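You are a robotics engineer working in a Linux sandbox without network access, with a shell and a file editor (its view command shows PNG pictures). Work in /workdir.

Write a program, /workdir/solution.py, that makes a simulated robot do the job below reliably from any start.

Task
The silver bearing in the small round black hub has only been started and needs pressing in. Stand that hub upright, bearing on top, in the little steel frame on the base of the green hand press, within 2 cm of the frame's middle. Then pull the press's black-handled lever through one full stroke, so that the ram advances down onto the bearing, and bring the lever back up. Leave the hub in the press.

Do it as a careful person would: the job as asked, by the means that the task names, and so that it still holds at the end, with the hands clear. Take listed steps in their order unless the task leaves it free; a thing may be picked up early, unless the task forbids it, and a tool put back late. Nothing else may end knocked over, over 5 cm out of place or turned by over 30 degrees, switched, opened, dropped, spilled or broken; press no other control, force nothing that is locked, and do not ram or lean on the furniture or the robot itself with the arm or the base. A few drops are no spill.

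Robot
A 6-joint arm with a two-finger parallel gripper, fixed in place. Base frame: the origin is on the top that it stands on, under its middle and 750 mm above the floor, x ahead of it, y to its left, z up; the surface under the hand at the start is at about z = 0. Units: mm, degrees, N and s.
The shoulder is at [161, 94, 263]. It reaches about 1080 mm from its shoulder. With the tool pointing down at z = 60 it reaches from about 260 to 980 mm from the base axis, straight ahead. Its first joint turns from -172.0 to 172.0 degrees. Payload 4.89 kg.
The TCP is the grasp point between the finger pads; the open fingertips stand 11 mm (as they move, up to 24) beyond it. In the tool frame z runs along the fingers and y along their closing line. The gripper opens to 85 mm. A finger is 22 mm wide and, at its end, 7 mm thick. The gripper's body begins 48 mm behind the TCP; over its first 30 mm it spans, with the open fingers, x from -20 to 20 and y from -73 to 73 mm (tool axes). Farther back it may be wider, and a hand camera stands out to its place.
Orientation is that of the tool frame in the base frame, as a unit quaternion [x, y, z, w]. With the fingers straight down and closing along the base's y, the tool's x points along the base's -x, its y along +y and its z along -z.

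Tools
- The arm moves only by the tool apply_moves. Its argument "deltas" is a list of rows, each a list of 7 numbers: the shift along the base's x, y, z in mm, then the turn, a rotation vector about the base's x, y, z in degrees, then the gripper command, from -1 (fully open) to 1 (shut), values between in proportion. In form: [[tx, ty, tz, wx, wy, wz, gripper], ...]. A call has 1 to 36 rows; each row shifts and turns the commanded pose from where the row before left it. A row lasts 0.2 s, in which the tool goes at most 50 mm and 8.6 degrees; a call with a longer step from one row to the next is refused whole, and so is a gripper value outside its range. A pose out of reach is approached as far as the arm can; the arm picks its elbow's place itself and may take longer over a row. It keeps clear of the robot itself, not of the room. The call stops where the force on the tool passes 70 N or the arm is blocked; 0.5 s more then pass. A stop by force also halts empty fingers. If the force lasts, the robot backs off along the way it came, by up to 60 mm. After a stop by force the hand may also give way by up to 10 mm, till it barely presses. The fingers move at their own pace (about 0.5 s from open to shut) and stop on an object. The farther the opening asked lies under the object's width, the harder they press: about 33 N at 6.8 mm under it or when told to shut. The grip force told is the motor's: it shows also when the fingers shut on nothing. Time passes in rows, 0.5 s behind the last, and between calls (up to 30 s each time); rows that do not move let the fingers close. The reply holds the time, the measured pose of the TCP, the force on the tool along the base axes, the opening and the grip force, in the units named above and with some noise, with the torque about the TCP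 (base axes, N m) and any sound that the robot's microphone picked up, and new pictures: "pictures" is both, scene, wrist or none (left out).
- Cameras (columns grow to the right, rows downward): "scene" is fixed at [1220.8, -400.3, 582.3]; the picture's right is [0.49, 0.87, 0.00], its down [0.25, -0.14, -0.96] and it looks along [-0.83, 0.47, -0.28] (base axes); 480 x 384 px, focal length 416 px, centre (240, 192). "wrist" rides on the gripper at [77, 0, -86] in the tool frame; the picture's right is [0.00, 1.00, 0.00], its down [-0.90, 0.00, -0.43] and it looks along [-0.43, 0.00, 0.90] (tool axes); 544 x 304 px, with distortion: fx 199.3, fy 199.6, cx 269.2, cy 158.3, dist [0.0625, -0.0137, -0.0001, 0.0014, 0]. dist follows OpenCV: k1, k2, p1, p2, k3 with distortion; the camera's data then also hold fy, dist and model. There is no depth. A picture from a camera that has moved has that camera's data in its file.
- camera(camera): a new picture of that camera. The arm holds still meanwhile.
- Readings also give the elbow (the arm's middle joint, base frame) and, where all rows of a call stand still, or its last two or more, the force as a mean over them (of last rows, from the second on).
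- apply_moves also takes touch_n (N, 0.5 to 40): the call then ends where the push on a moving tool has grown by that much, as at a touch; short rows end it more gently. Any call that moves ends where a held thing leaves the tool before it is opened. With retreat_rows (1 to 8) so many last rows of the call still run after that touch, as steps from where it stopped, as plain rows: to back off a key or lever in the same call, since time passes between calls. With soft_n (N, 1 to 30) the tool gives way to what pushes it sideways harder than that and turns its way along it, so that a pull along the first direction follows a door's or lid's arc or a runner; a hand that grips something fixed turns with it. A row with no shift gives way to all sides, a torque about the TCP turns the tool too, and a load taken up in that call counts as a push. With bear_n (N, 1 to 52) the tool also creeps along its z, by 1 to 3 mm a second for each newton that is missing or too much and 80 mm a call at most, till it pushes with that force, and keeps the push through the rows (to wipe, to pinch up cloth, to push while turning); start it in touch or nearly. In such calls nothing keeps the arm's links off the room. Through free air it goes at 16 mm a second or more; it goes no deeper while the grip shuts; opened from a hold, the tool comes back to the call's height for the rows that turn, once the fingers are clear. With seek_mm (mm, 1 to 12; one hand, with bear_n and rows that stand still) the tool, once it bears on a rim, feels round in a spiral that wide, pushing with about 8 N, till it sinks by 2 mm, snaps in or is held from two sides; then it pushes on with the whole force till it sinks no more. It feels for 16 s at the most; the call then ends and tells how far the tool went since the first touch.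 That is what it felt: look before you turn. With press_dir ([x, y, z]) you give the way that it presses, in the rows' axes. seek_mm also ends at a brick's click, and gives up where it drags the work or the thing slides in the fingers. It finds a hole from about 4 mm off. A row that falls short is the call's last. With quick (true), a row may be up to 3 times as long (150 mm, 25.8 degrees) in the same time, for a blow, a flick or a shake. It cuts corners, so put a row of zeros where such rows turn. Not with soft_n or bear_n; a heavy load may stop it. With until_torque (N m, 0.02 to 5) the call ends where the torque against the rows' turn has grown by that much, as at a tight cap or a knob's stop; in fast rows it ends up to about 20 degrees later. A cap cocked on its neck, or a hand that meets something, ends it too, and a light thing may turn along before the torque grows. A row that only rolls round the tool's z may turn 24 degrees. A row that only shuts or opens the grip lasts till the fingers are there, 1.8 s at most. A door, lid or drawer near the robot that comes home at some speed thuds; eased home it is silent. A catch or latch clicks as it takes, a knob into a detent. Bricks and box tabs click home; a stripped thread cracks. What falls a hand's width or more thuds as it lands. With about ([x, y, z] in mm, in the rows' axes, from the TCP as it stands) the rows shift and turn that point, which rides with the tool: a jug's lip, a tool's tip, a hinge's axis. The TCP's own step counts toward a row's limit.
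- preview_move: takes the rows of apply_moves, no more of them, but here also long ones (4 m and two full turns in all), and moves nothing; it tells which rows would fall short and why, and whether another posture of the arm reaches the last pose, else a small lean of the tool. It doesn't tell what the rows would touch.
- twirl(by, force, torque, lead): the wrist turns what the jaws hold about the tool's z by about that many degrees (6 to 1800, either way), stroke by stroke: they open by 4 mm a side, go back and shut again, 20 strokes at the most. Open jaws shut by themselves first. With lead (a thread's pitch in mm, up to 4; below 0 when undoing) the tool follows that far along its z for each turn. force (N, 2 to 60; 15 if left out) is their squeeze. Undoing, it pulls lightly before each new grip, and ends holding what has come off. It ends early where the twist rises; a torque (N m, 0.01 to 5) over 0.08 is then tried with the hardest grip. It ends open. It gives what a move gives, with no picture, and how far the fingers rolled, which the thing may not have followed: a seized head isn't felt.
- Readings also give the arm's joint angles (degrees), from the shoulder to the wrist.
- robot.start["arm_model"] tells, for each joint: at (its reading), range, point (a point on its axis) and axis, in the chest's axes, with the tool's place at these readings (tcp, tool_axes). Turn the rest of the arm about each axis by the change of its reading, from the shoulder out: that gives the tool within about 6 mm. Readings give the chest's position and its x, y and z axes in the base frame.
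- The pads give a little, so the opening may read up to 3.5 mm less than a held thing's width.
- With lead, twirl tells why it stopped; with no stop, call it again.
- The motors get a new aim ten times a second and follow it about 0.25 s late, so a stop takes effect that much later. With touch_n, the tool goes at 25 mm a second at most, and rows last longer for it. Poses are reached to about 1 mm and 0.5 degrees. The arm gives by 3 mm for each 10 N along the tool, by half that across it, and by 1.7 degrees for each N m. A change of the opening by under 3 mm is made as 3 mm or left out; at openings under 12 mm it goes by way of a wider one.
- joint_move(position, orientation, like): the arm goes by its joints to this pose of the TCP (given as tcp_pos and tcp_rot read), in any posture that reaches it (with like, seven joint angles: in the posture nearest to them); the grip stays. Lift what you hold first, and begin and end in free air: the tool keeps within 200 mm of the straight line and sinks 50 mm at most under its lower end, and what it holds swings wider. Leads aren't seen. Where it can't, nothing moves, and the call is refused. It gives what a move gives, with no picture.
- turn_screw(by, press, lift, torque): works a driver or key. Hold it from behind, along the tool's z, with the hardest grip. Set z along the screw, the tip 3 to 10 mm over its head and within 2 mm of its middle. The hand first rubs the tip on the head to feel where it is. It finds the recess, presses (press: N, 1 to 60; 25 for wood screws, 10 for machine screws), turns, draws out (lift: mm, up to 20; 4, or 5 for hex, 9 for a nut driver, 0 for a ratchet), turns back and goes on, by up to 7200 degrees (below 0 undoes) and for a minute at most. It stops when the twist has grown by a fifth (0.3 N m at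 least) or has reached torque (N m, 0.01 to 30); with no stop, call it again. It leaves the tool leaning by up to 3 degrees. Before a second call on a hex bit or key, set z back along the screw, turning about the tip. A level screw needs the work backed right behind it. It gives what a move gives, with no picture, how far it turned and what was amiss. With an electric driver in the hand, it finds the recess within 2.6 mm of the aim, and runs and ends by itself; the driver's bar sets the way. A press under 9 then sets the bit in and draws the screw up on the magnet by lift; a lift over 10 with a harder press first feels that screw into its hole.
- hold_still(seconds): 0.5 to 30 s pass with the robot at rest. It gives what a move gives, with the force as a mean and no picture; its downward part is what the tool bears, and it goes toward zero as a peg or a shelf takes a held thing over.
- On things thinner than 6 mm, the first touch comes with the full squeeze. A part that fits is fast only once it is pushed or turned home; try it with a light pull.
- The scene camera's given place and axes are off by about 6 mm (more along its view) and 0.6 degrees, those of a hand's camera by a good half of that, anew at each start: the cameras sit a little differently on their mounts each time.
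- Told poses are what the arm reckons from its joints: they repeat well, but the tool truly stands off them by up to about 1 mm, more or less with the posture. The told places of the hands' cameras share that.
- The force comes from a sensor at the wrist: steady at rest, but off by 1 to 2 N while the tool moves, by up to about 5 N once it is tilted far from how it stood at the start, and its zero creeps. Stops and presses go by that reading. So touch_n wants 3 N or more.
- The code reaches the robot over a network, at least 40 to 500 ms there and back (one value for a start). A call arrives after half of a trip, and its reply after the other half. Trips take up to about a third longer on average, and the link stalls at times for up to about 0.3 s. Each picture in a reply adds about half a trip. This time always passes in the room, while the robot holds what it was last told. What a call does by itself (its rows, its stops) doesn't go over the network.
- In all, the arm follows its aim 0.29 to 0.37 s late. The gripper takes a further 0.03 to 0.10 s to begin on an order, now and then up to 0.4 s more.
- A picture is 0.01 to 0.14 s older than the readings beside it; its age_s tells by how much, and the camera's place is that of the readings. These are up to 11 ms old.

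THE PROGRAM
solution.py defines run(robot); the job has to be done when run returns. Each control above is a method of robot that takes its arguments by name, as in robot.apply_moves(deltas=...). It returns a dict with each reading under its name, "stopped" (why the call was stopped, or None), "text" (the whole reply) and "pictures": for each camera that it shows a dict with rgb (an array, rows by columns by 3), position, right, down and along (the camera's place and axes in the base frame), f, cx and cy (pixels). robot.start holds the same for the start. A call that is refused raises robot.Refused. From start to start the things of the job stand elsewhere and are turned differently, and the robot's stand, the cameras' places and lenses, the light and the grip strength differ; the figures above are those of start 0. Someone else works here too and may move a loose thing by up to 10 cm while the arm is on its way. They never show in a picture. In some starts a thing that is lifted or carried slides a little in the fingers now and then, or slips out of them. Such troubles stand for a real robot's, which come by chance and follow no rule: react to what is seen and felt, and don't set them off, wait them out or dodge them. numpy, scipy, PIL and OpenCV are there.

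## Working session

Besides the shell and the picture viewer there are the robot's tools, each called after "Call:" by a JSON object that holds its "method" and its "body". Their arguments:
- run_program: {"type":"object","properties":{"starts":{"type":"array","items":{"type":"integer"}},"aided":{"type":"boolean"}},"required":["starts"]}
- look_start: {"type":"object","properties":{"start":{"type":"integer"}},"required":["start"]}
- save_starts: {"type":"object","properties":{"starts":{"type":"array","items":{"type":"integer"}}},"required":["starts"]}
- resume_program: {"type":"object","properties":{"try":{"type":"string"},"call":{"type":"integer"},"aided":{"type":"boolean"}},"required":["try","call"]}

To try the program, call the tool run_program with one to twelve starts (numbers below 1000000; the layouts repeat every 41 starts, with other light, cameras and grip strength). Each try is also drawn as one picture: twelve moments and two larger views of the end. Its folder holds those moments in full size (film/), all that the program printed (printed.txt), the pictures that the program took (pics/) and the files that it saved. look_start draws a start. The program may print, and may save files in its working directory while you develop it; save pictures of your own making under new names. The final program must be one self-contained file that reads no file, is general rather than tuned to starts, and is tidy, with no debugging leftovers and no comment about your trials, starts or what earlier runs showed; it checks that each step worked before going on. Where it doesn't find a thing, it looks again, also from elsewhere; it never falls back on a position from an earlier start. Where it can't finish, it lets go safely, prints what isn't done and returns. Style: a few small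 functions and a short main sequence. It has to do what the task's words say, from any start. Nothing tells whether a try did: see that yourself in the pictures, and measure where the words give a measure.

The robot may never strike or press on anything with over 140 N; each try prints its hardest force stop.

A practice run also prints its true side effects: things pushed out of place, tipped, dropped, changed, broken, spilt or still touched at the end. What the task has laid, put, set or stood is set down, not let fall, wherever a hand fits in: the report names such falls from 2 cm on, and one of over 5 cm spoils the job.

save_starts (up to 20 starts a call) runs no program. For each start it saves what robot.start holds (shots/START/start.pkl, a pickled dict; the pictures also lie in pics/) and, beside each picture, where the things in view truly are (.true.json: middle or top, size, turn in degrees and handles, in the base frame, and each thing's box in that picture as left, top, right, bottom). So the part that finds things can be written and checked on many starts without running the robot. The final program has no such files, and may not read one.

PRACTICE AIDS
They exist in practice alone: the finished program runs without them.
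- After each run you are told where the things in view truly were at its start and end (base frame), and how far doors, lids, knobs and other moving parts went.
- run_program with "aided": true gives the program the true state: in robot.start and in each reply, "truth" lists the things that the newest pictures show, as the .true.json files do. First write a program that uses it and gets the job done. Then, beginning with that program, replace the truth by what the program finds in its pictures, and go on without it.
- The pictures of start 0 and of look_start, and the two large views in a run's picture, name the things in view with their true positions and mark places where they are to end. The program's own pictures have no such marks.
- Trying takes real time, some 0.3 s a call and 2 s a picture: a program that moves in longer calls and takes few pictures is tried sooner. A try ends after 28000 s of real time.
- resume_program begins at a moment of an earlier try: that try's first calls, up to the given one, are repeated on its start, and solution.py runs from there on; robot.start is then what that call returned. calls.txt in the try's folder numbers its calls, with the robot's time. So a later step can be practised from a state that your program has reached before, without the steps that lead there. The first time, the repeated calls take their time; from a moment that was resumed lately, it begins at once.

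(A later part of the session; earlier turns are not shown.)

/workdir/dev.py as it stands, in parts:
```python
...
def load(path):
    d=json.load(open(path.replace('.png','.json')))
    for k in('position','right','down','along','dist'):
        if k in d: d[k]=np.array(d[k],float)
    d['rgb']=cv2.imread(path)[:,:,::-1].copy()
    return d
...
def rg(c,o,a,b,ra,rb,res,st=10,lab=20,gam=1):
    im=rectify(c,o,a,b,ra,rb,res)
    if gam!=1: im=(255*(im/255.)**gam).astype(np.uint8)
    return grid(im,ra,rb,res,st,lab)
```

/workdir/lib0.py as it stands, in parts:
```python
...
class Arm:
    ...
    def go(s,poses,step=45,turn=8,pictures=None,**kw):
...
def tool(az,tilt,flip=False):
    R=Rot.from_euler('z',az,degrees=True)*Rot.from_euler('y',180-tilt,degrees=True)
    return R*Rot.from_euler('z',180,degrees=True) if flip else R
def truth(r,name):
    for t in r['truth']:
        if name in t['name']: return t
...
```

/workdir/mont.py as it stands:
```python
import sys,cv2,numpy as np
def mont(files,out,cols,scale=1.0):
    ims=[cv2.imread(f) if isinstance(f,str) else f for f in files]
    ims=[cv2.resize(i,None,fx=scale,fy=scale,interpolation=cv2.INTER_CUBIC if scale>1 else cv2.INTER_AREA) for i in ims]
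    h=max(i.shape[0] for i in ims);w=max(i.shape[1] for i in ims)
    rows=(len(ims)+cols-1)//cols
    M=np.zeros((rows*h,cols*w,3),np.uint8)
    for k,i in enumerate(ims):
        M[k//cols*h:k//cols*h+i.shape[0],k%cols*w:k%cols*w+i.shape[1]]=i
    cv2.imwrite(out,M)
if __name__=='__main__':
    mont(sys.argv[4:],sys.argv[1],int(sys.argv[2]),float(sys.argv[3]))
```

View /workdir/tmp/a.jpg

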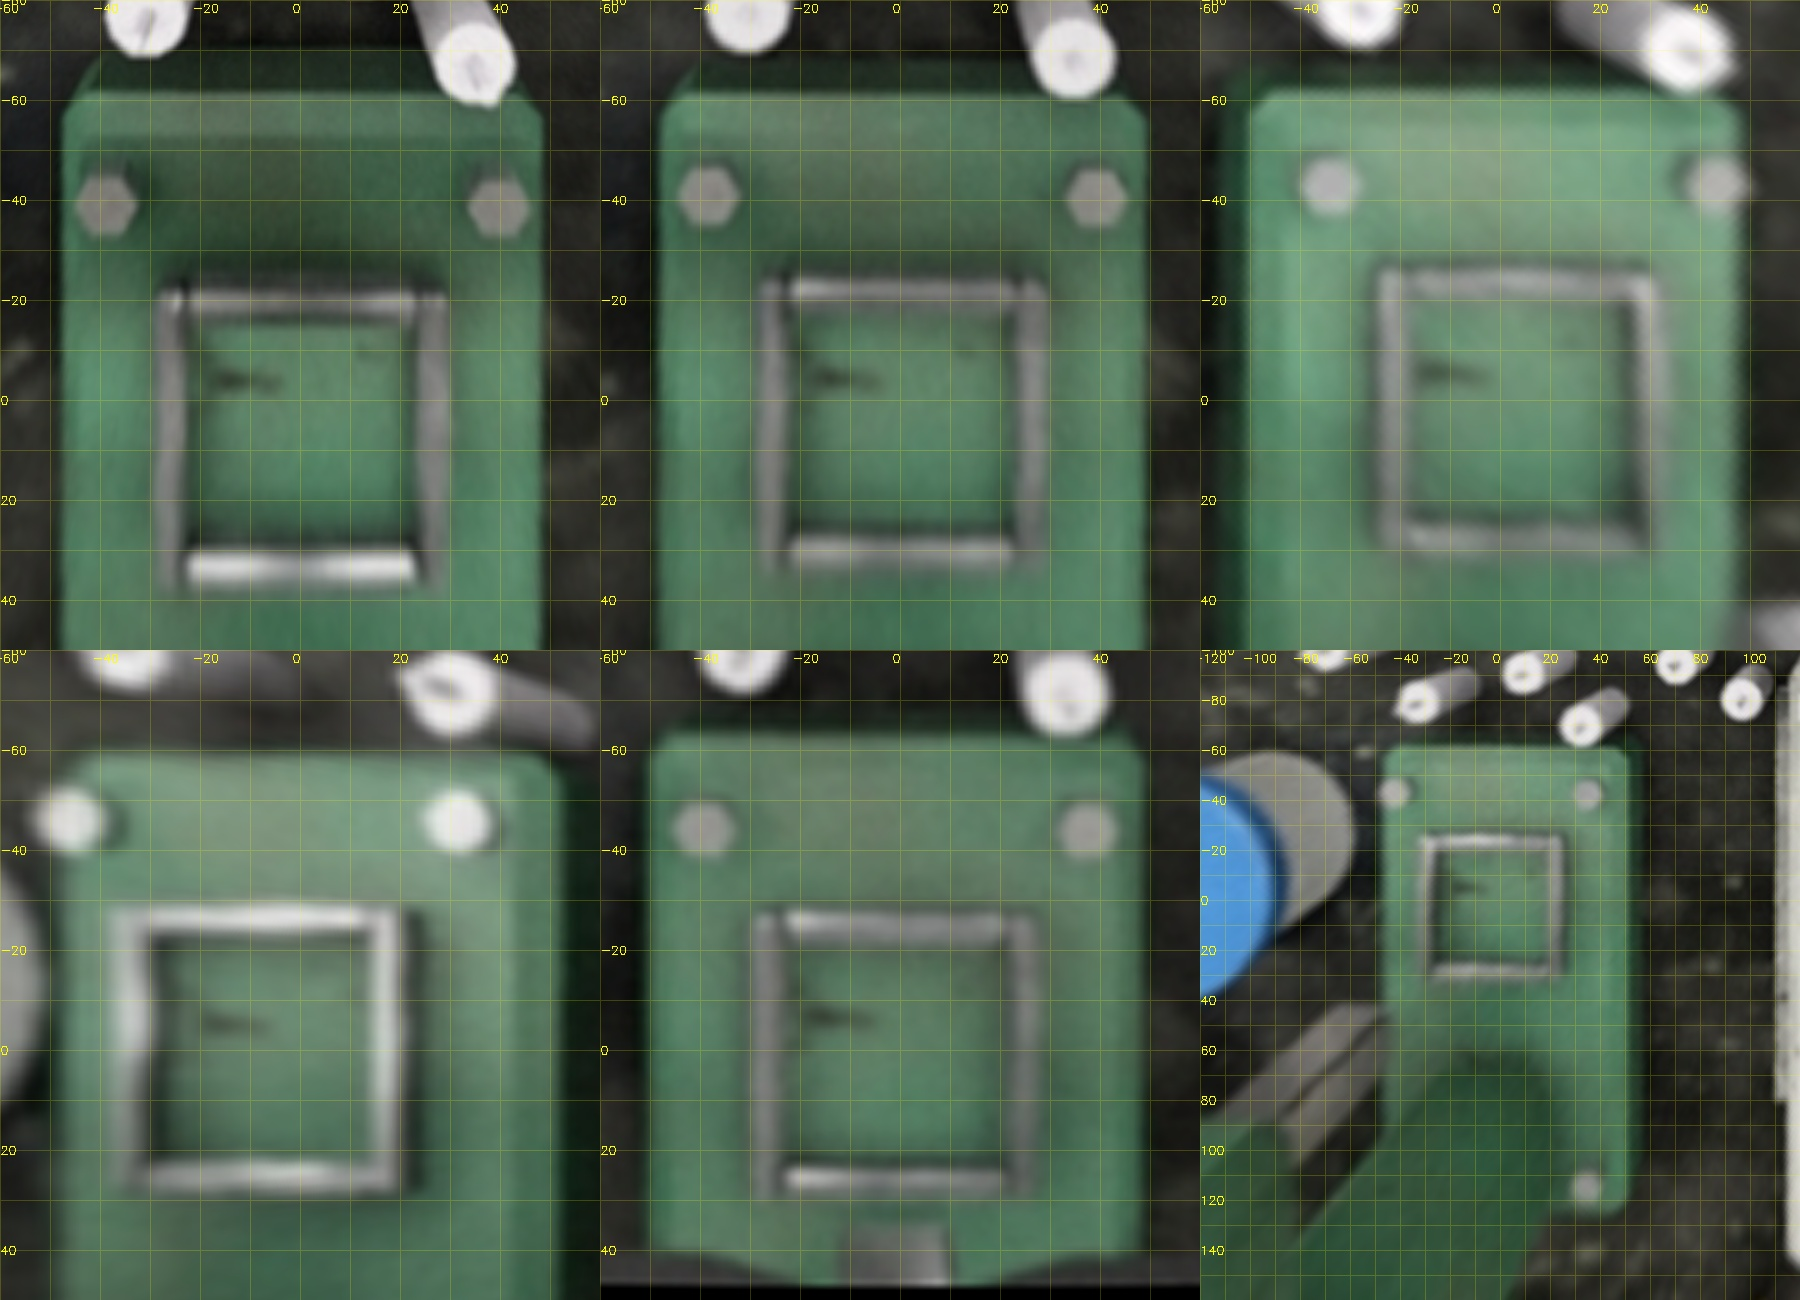

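View /workdir/tmp/b.jpg

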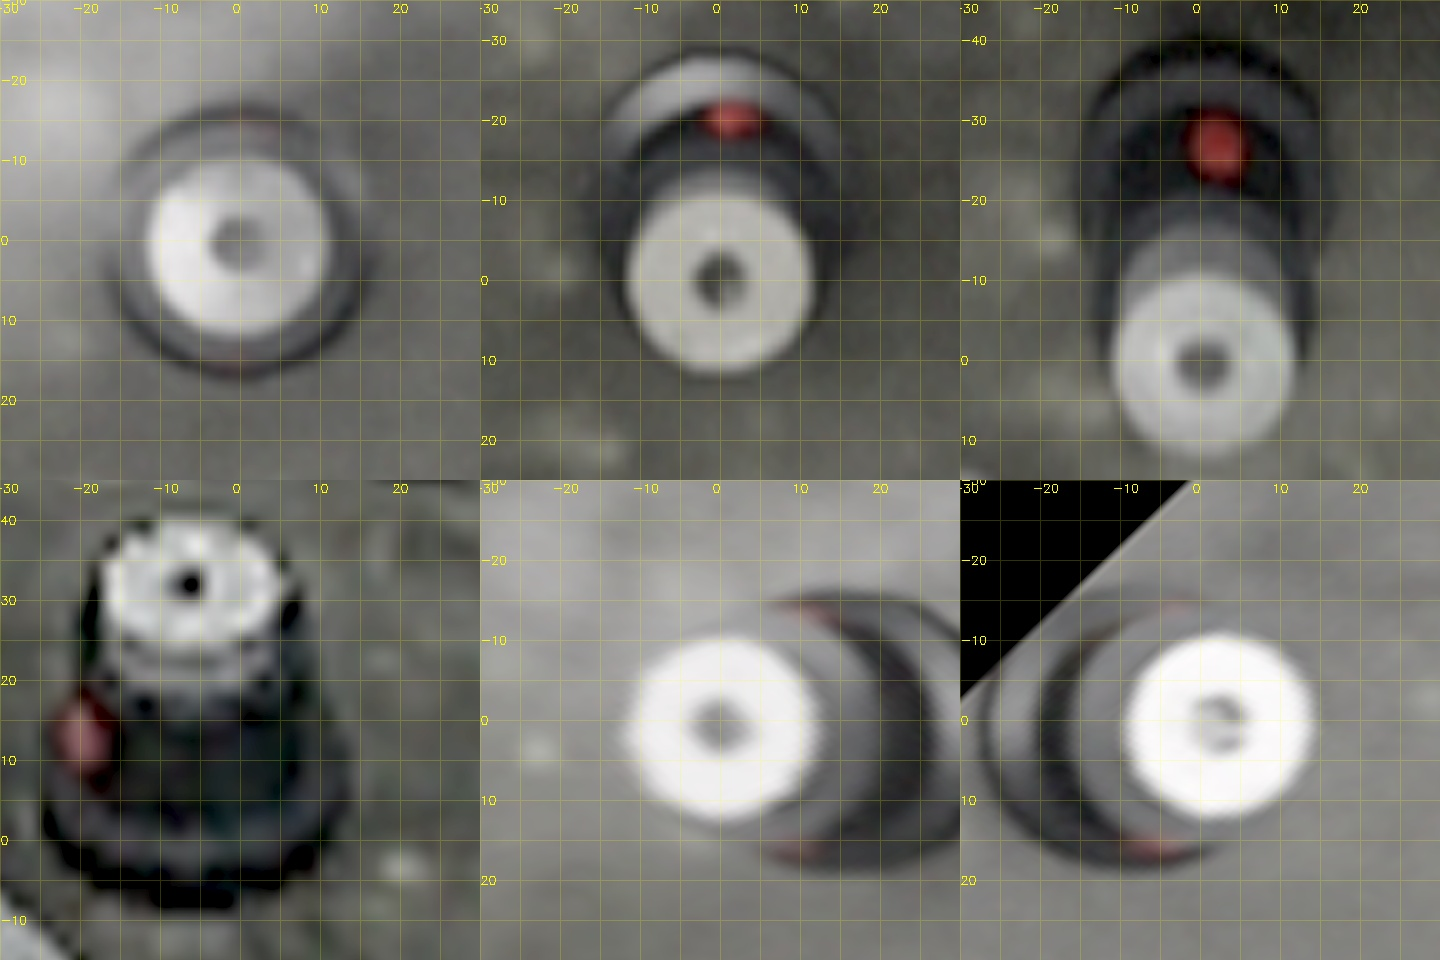

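View /workdir/tmp/c.jpg

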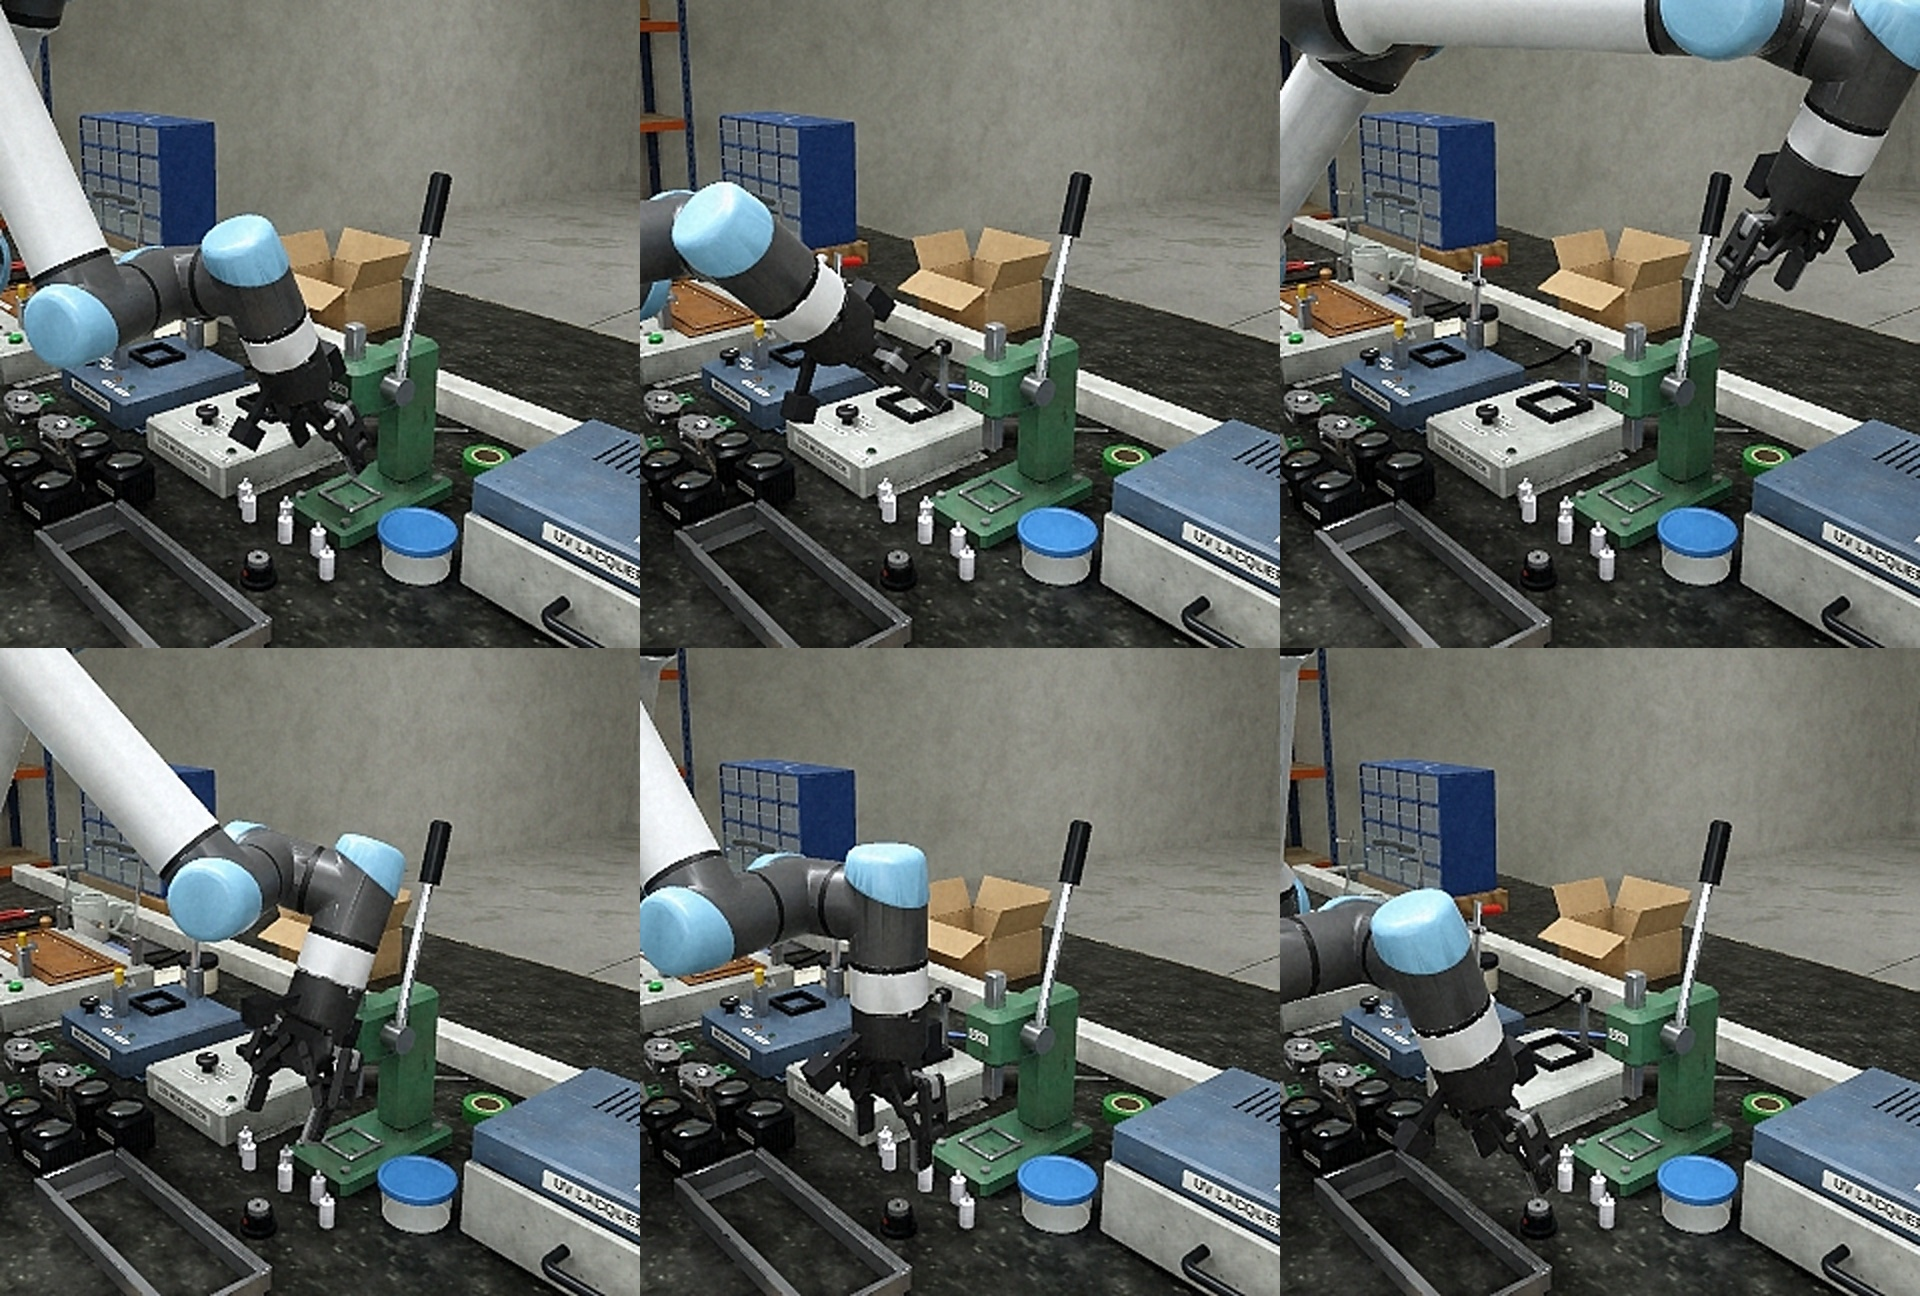

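```bash
cd /workdir; python3 - <<'E'
from dev import *
W=lambda i:load(f'runs/003_start1/pics/{i:03d}_wrist.png')
S=lambda i:load(f'runs/003_start1/pics/{i:03d}_scene.png')
X,Y,Z=np.eye(3)
ims=[rg(W(14),[500,-370+10,0],X,Z,(-80,140),(260,0),.36,gam=.7),rg(W(14),[500,-370+27,0],X,Z,(-80,140),(260,0),.36,gam=.7),rg(W(6),[500-10,-370,0],-Y,Z,(-110,110),(260,0),.36,gam=.7),
rg(W(6),[500-22,-370,0],-Y,Z,(-110,110),(260,0),.36,gam=.7),rg(W(10),[500,-410,0],X,Z,(-80,140),(420,150),.36,gam=.7),rg(W(11),[500,-370-27,0],X,Z,(-80,140),(260,0),.36,gam=.7)]
mont(ims,'tmp/a.jpg',3)
E
cat lib0.py > solution.py; cat >> solution.py <<'E'
def run(robot):
    a=Arm(robot)
    c=robot.start['pictures']['scene']
    C=np.array(c['position'])
    p=C+np.array(c['along'])*480+[0,0,-130]
    az=np.degrees(np.arctan2(c['along'][1],c['along'][0]))
    for R,g in [(tool(az-90,0),-1),(tool(az-90,0),0.3),(tool(az-180,0),0.3),(tool(az-180,0),-0.1),(tool(az-180,0),-1),(tool(az-180,0),1)]:
        a.grip=g
        a.go([(p,R)])
        r=a.go([(p,R)]*3,pictures='both')
        print(r['tcp_pos'],r['tcp_rot'],r['gripper_width'],r['joint angles'])
E
```

```text
(no output)
```

View /workdir/tmp/a.jpg

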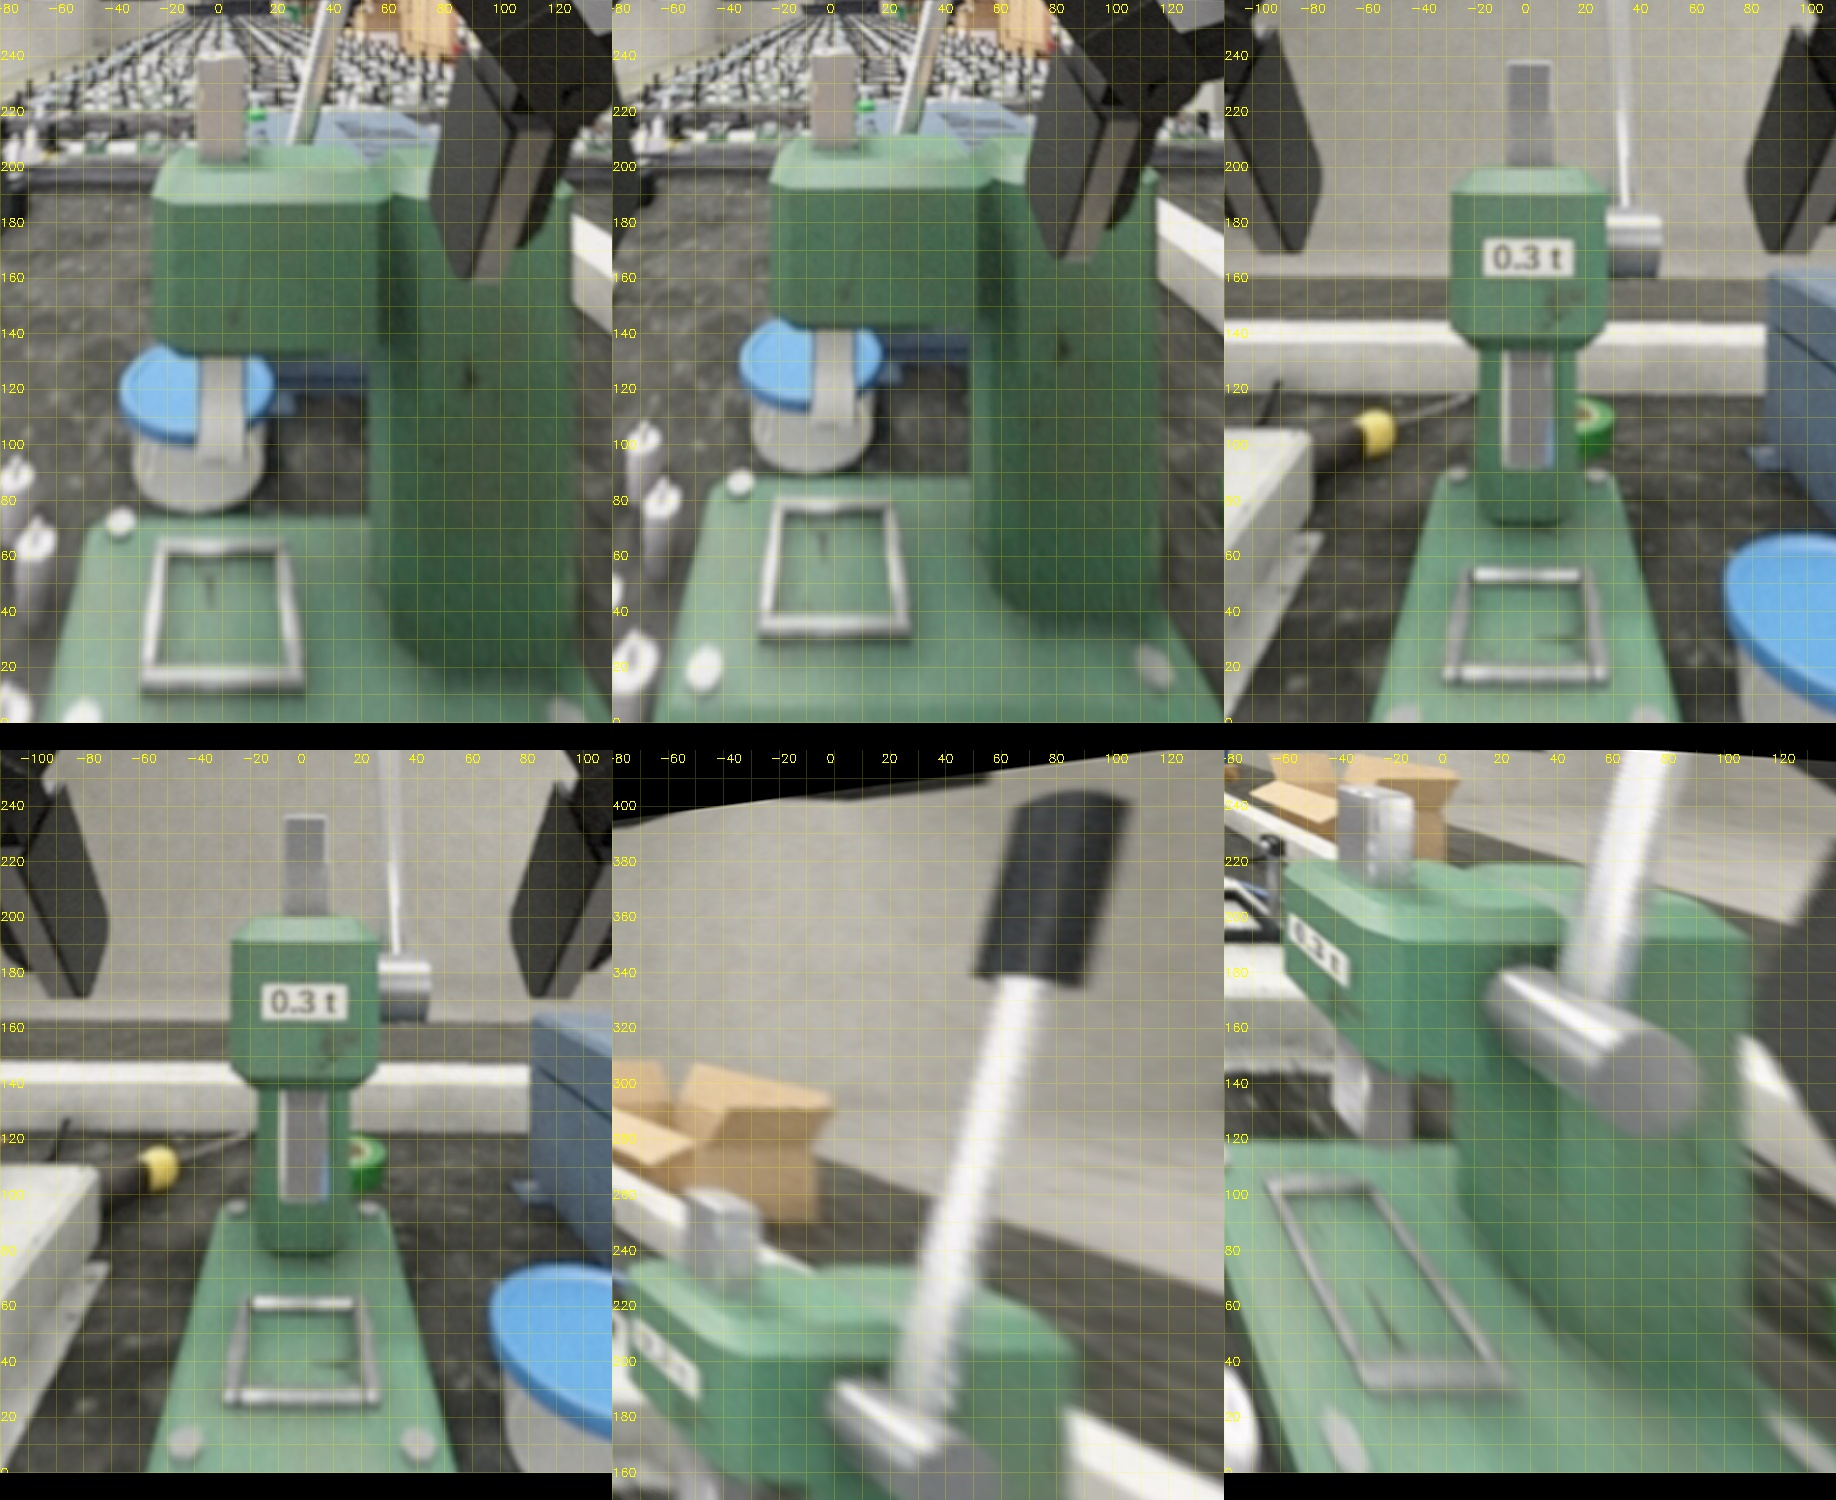

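Call:
{"method": "run_program", "body": {"starts": [24], "aided": true}}

```text
start 24: the program ran to its end; ended at 20 s after 12 calls; force stops 0; side effects: none; picture: runs/004_start24/film.png
truly, at the start (base frame, mm): red-dot spindle hub middle [310.0, -244.0, 11.0], turned 83.0 degrees; press anvil top [500.0, -370.0, 25.0], turned -90.0 degrees; press lever middle [567.0, -410.0, 326.0], turned to -0.0 degrees (shut 0.0, open 110.0)
truly, at the end (base frame, mm): red-dot spindle hub middle [310.0, -244.0, 11.0], turned 83.0 degrees; press anvil top [500.0, -370.0, 25.0], turned -90.0 degrees; press lever middle [567.0, -410.0, 326.0], turned to -0.0 degrees (shut 0.0, open 110.0); curing box start button middle [540.0, -840.0, 130.0], slid to -0.0 (shut 0.0, open 4.0); curing box drawer middle [538.0, -720.0, 34.0], slid to 0.0 (shut 0.0, open 170.0); lid middle [435.0, -485.0, 41.0], turned -90.0 degrees; alcohol pad middle [276.0, -600.0, 7.0], turned -90.0 degrees; press ram middle [500.0, -370.0, 165.0], slid to 0.0 (shut 0.0, open 50.0); lamp head middle [230.0, -800.0, 28.0], turned -82.0 degrees; sponge middle [205.0, -695.0, 15.0]; board brush middle [210.0, -570.0, 17.0], turned -90.0 degrees; lamp head middle [240.0, -875.0, 28.0], turned -100.0 degrees; white spacer middle [348.0, -438.0, 18.0], turned -90.0 degrees; white spacer middle [369.0, -401.0, 18.0], turned -90.0 degrees
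truly, parts that move: press lever turns from 0 (shut) to 110 (open) degrees: -0 at the start, -0 to -0 on the way, -0 at the end; curing box start button slides from 0 (shut) to 4 (open) mm: -0 at the start, -0 to -0 on the way, -0 at the end; curing box drawer slides from 0 (shut) to 170 (open) mm: 0 at the start, 0 to 0 on the way, 0 at the end; press ram slides from 0 (shut) to 50 (open) mm: 0 at the start, 0 to 0 on the way, 0 at the end
[424.8, -689.3, 314.1] [-0.069, 0.998, -0.004, 0.003] 85.3 [-72.1, 40.3, 0.0, 54.3, 95.1, 89.8, -80.0]
[424.9, -689.4, 314.1] [-0.069, 0.998, 0.001, 0.003] 30.0 [-72.1, 40.7, 0.0, 53.5, 94.2, 89.7, -80.0]
[425.1, -689.2, 313.8] [0.657, 0.754, -0.001, 0.0] 30.0 [-72.0, 40.7, 0.0, 53.6, 94.4, 90.1, 10.2]
[425.1, -689.1, 313.8] [0.657, 0.754, -0.001, 0.0] 47.2 [-72.0, 40.7, 0.0, 53.6, 94.4, 90.1, 10.2]
[425.2, -689.0, 313.5] [0.657, 0.754, -0.001, 0.0] 85.3 [-71.9, 40.7, 0.0, 53.7, 94.4, 90.1, 10.2]
[425.3, -690.1, 313.9] [0.658, 0.753, 0.002, -0.003] 0.0 [-72.0, 41.2, 0.0, 52.6, 93.4, 90.0, 10.3]
```

```bash
cd /workdir; python3 - <<'E'
from dev import *
from scipy.spatial.transform import Rotation as Rot
import re
L=[eval('['+re.sub(r'\] ([\d.]+) \[',r'],\1,[',l.strip()).replace('] [','],[')+']') for l in open('runs/004_start24/printed.txt') if l.startswith('[')]
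fs=sorted(glob.glob('runs/004_start24/pics/*scene.png'))[1:]
ims=[]
for k,(l,f) in enumerate(zip(L,fs)):
    M=Rot.from_quat(l[1]).as_matrix()
    ims.append(rg(load(f),l[0],M[:,0 if k<2 else 1],M[:,2],(-110,120),(-230,40),.4,gam=.55))
mont(ims,'tmp/a.jpg',3)
ims=[]
for s in range(30):
    th={t['name']:t for t in json.load(open(f'shots/{s}/pics/000_wrist.true.json'))['things']}
    A=th['press anvil'];M=Rot.from_euler('z',A['yaw']+90,degrees=True).as_matrix()
    im=rg(load(f'shots/{s}/pics/000_wrist.png'),[*A['top'][:2],29],M[:,1],M[:,0],(-240,240),(-400,140),1.5,100,100,gam=.8)
    h=M.T@(np.array(th['red-dot spindle hub']['centre'])-A['top'])
    cv2.circle(im,(int((h[1]+240)/1.5),int((h[0]+400)/1.5)),18,(255,0,255),1)
    cv2.putText(im,str(s),(30,40),0,.7,(0,0,255),2)
    ims.append(im)
mont(ims,'tmp/b.jpg',6)
E
```

```text
(no output)
```

View /workdir/tmp/a.jpg

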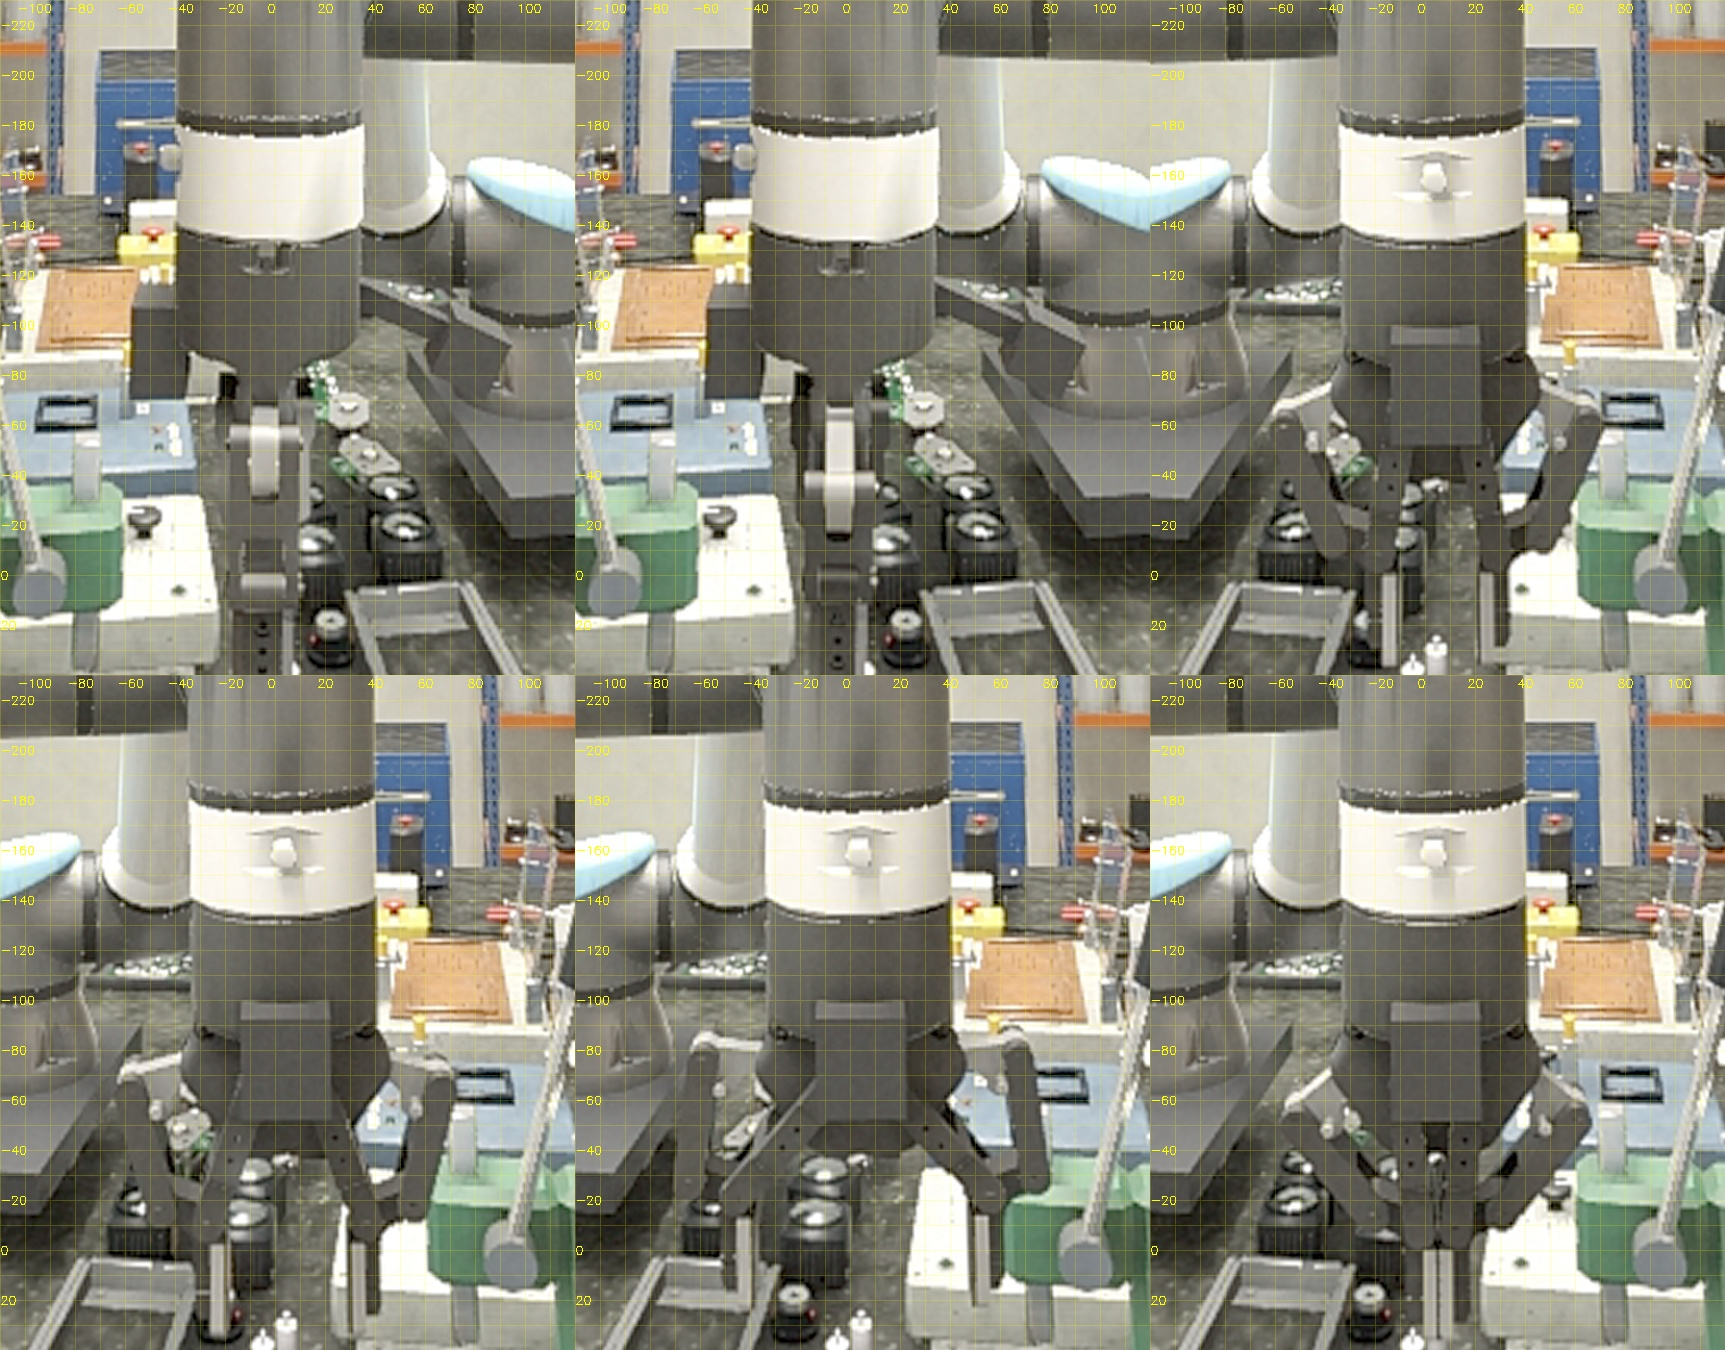

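View /workdir/tmp/b.jpg

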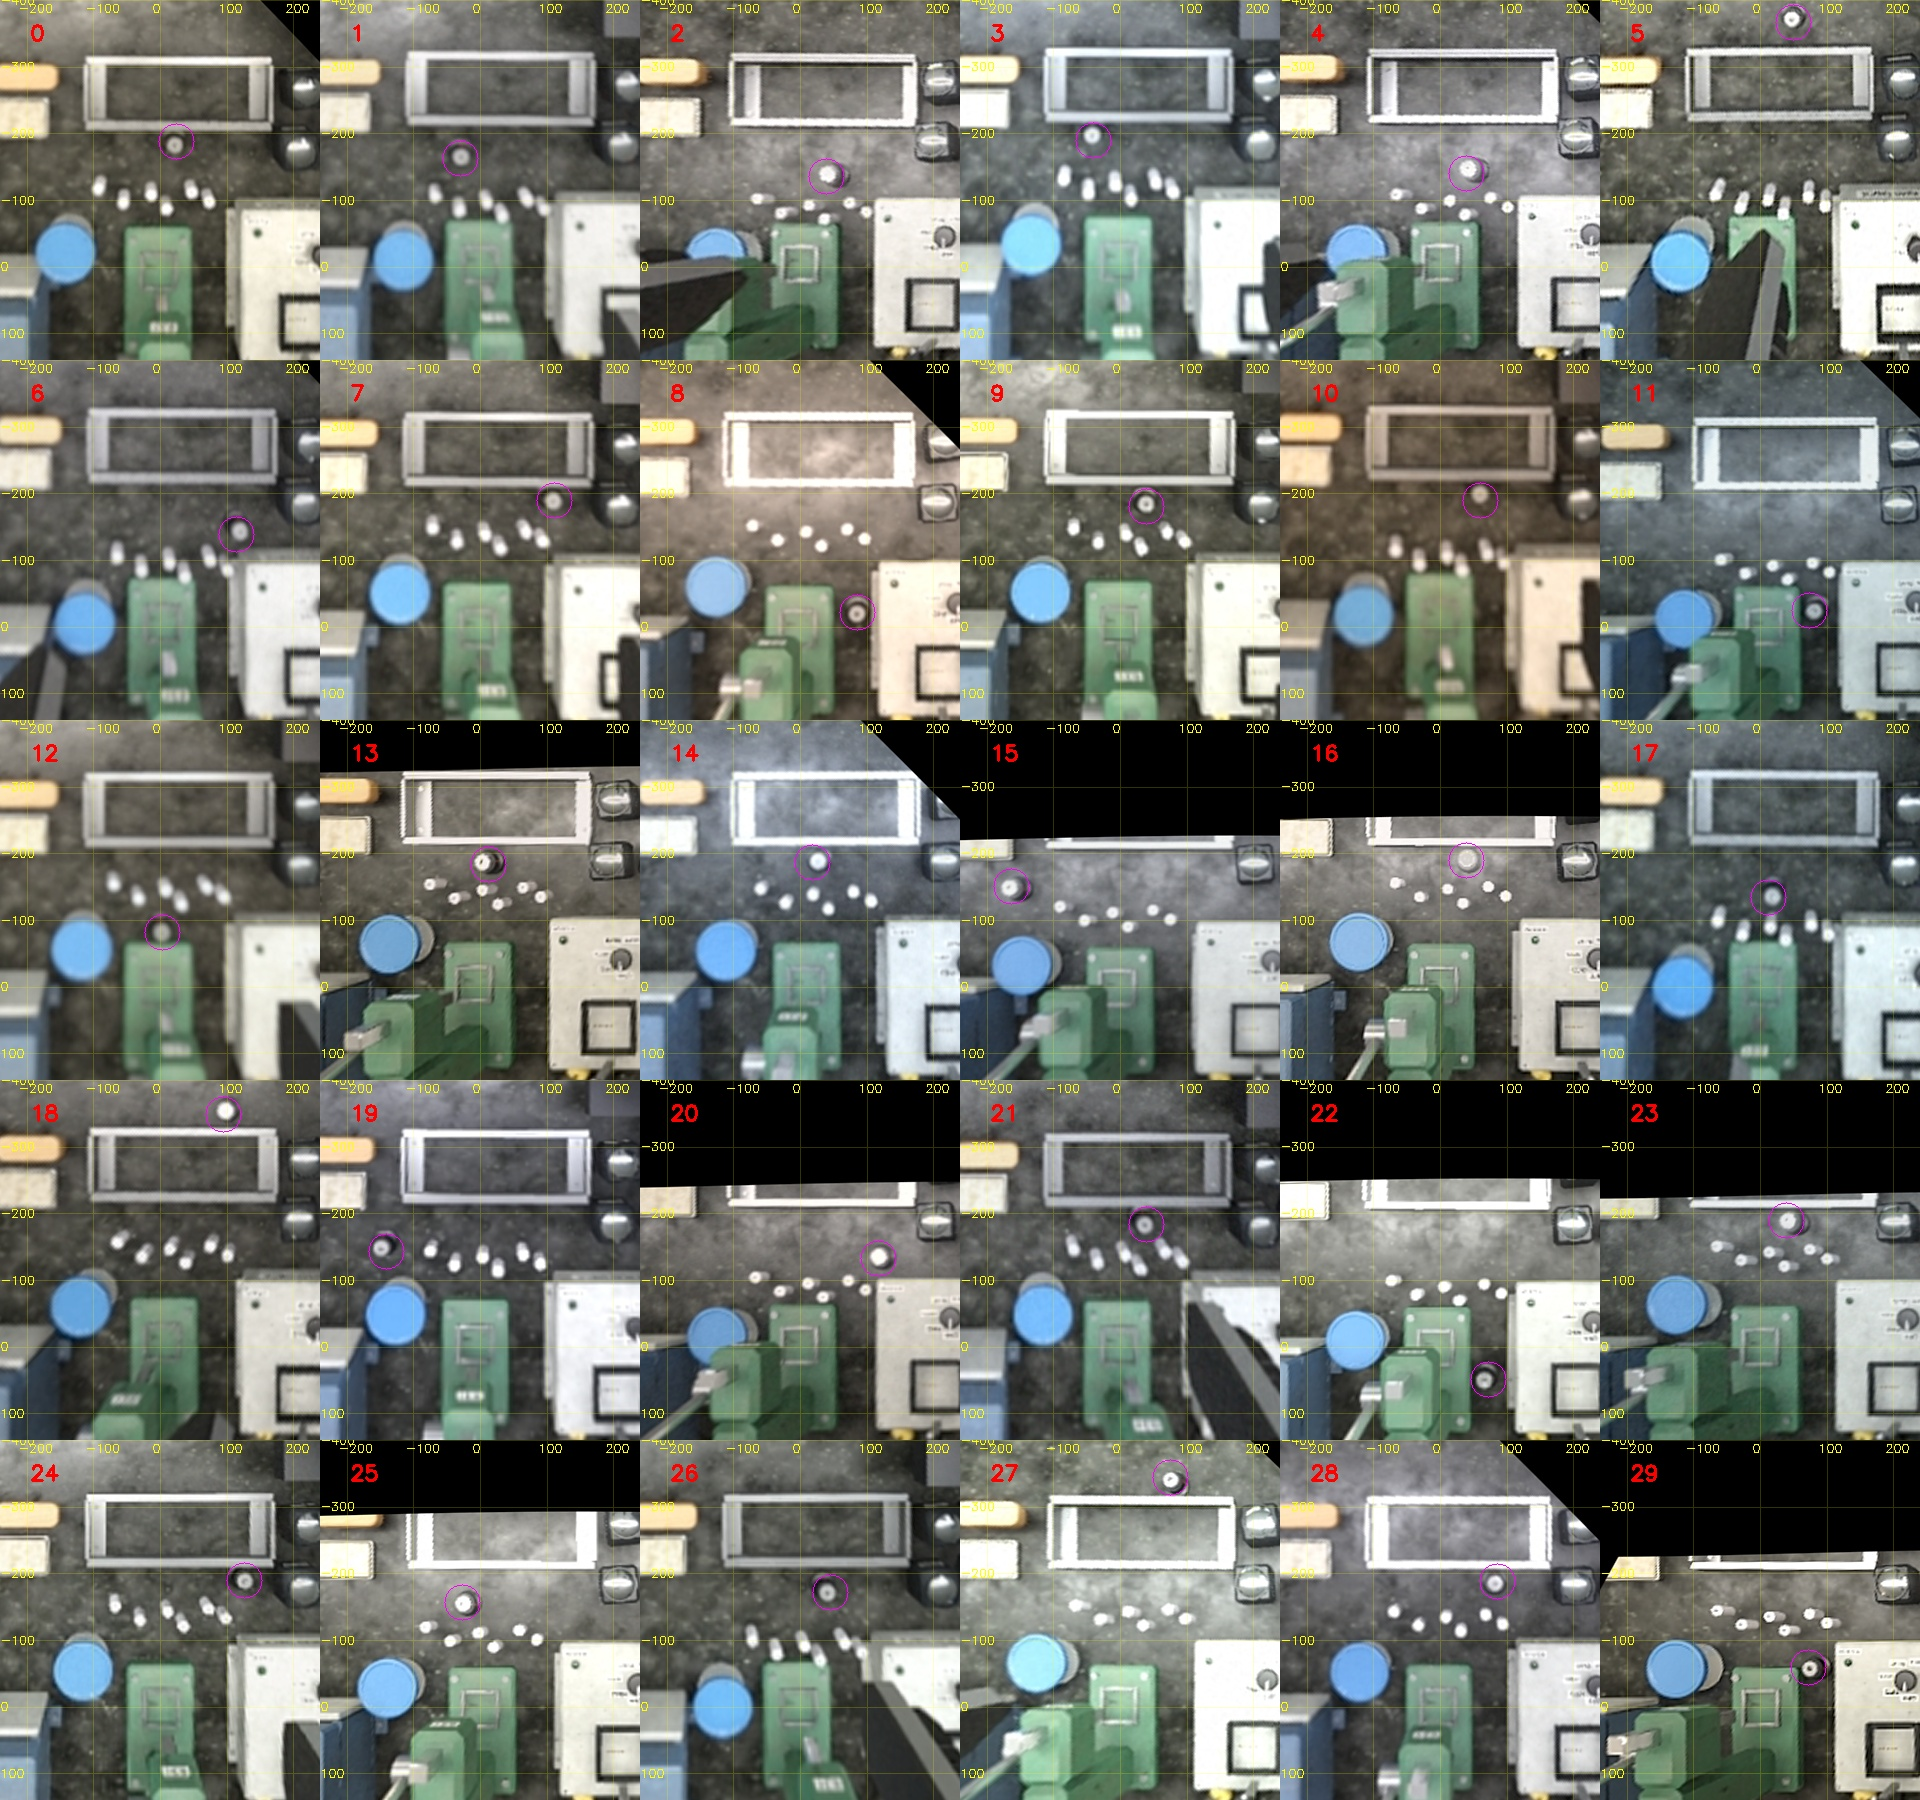

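```bash
cd /workdir; cat lib0.py > solution.py; cat >> solution.py <<'E'
def G(w): return 1-2*w/85
def grasp(foot,az,tilt):
    """camera on top; lowest pad corner 10 mm over the foot"""
    R=tool(az,tilt,True)
    t=np.radians(tilt)
    x=-11*min(1,tilt/45)
    p=np.array(foot,float)-R.apply([x,0,23])
    p[2]=foot[2]+10+11*abs(np.sin(t))+23*np.cos(t)
    return p,R
def up(g,h): return g[0]+[0,0,h],g[1]
def run(robot):
    a=Arm(robot)
    an=truth(robot.start,'anvil'); A=np.array(an['top']); yaw=an['yaw']+90
    H=np.array(truth(robot.start,'hub')['centre']); H[2]=0
    Z=Rot.from_euler('z',yaw,degrees=True)
    P=lambda u,v,z: np.array([A[0],A[1],0])+Z.apply([u,v,z])
    def log(n):
        r=a.last
        h=truth(r,'spindle') if r.get('truth') else None
        l=truth(r,'lever') if r.get('truth') else None
        print(n,r['time_s'],r['tcp_pos'],r['joint angles'],r['ft_force'],r['gripper_width'],r['grip_force'],h and (h['centre'],h['tilt']),l and l['now'])
    def grip(g):
        a.grip=g; a.last=robot.apply_moves(deltas=[[0,0,0,0,0,0,g]],pictures='both'); log('grip')
    a.go([(P(-200,0,400),tool(yaw-90,0))]); log('a')
    g=grasp(H,yaw,0)
    a.grip=G(44)
    a.go([up(g,80)],pictures='both'); log('over')
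    a.go([g],step=15); grip(1)
    S=P(-150,-170,0)
    s=grasp(S,yaw,0)
    a.go([up(g,50),up(s,50),up(s,5)],step=20,pictures='both'); log('carry')
    a.go([up(s,-3)],step=2,touch_n=4,pictures='both'); log('set')
    grip(G(44))
    S=np.array(truth(a.last,'spindle')['centre']); S[2]=0
    g=grasp(S,yaw+50,58)
    a.go([up(s,60),up(g,60)],pictures='both'); log('over2')
    a.go([g],step=15,touch_n=8,pictures='both'); log('down2'); grip(1)
    t=grasp(A,yaw,58)
    t0=grasp(P(-70,0,25),yaw,58)
    a.go([up(g,55),up(t0,30)],step=20,pictures='both'); log('front')
    a.go([up(t,15)],step=15,touch_n=8,pictures='both'); log('above')
    a.go([up(t,-3)],step=2,touch_n=4,pictures='both'); log('set')
    grip(G(44))
    a.go([up(t,10),up(t0,30),(P(-200,-40,300),tool(yaw,30,True))],step=20,pictures='both'); log('back')
    def lever(q,r=220):
        f=np.radians(q-14)
        return P(28-r*np.sin(f),-40,168+r*np.cos(f)),tool(yaw,q-32,True)
    a.grip=G(60)
    a.go([(P(-100,-40,470),tool(yaw,0,True)),lever(0,300)],pictures='both'); log('overlever')
    a.go([lever(0)],step=15,pictures='both'); grip(1)
    for q in [10,30,50,70,76,80,83,86,89,92,94,96,98,100,102,104]:
        a.go([lever(q)],step=10,pictures='both'); log(f'q{q}')
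        if np.linalg.norm(a.last['ft_force'])>45 or a.last['stopped']: break
    a.go([lever(k) for k in np.linspace(q,0,20)],pictures='both'); log('up')
    grip(G(60))
    a.go([lever(0,300),(P(-100,-40,470),tool(yaw,0,True))],pictures='both'); log('end')
E
```

```text
(no output)
```

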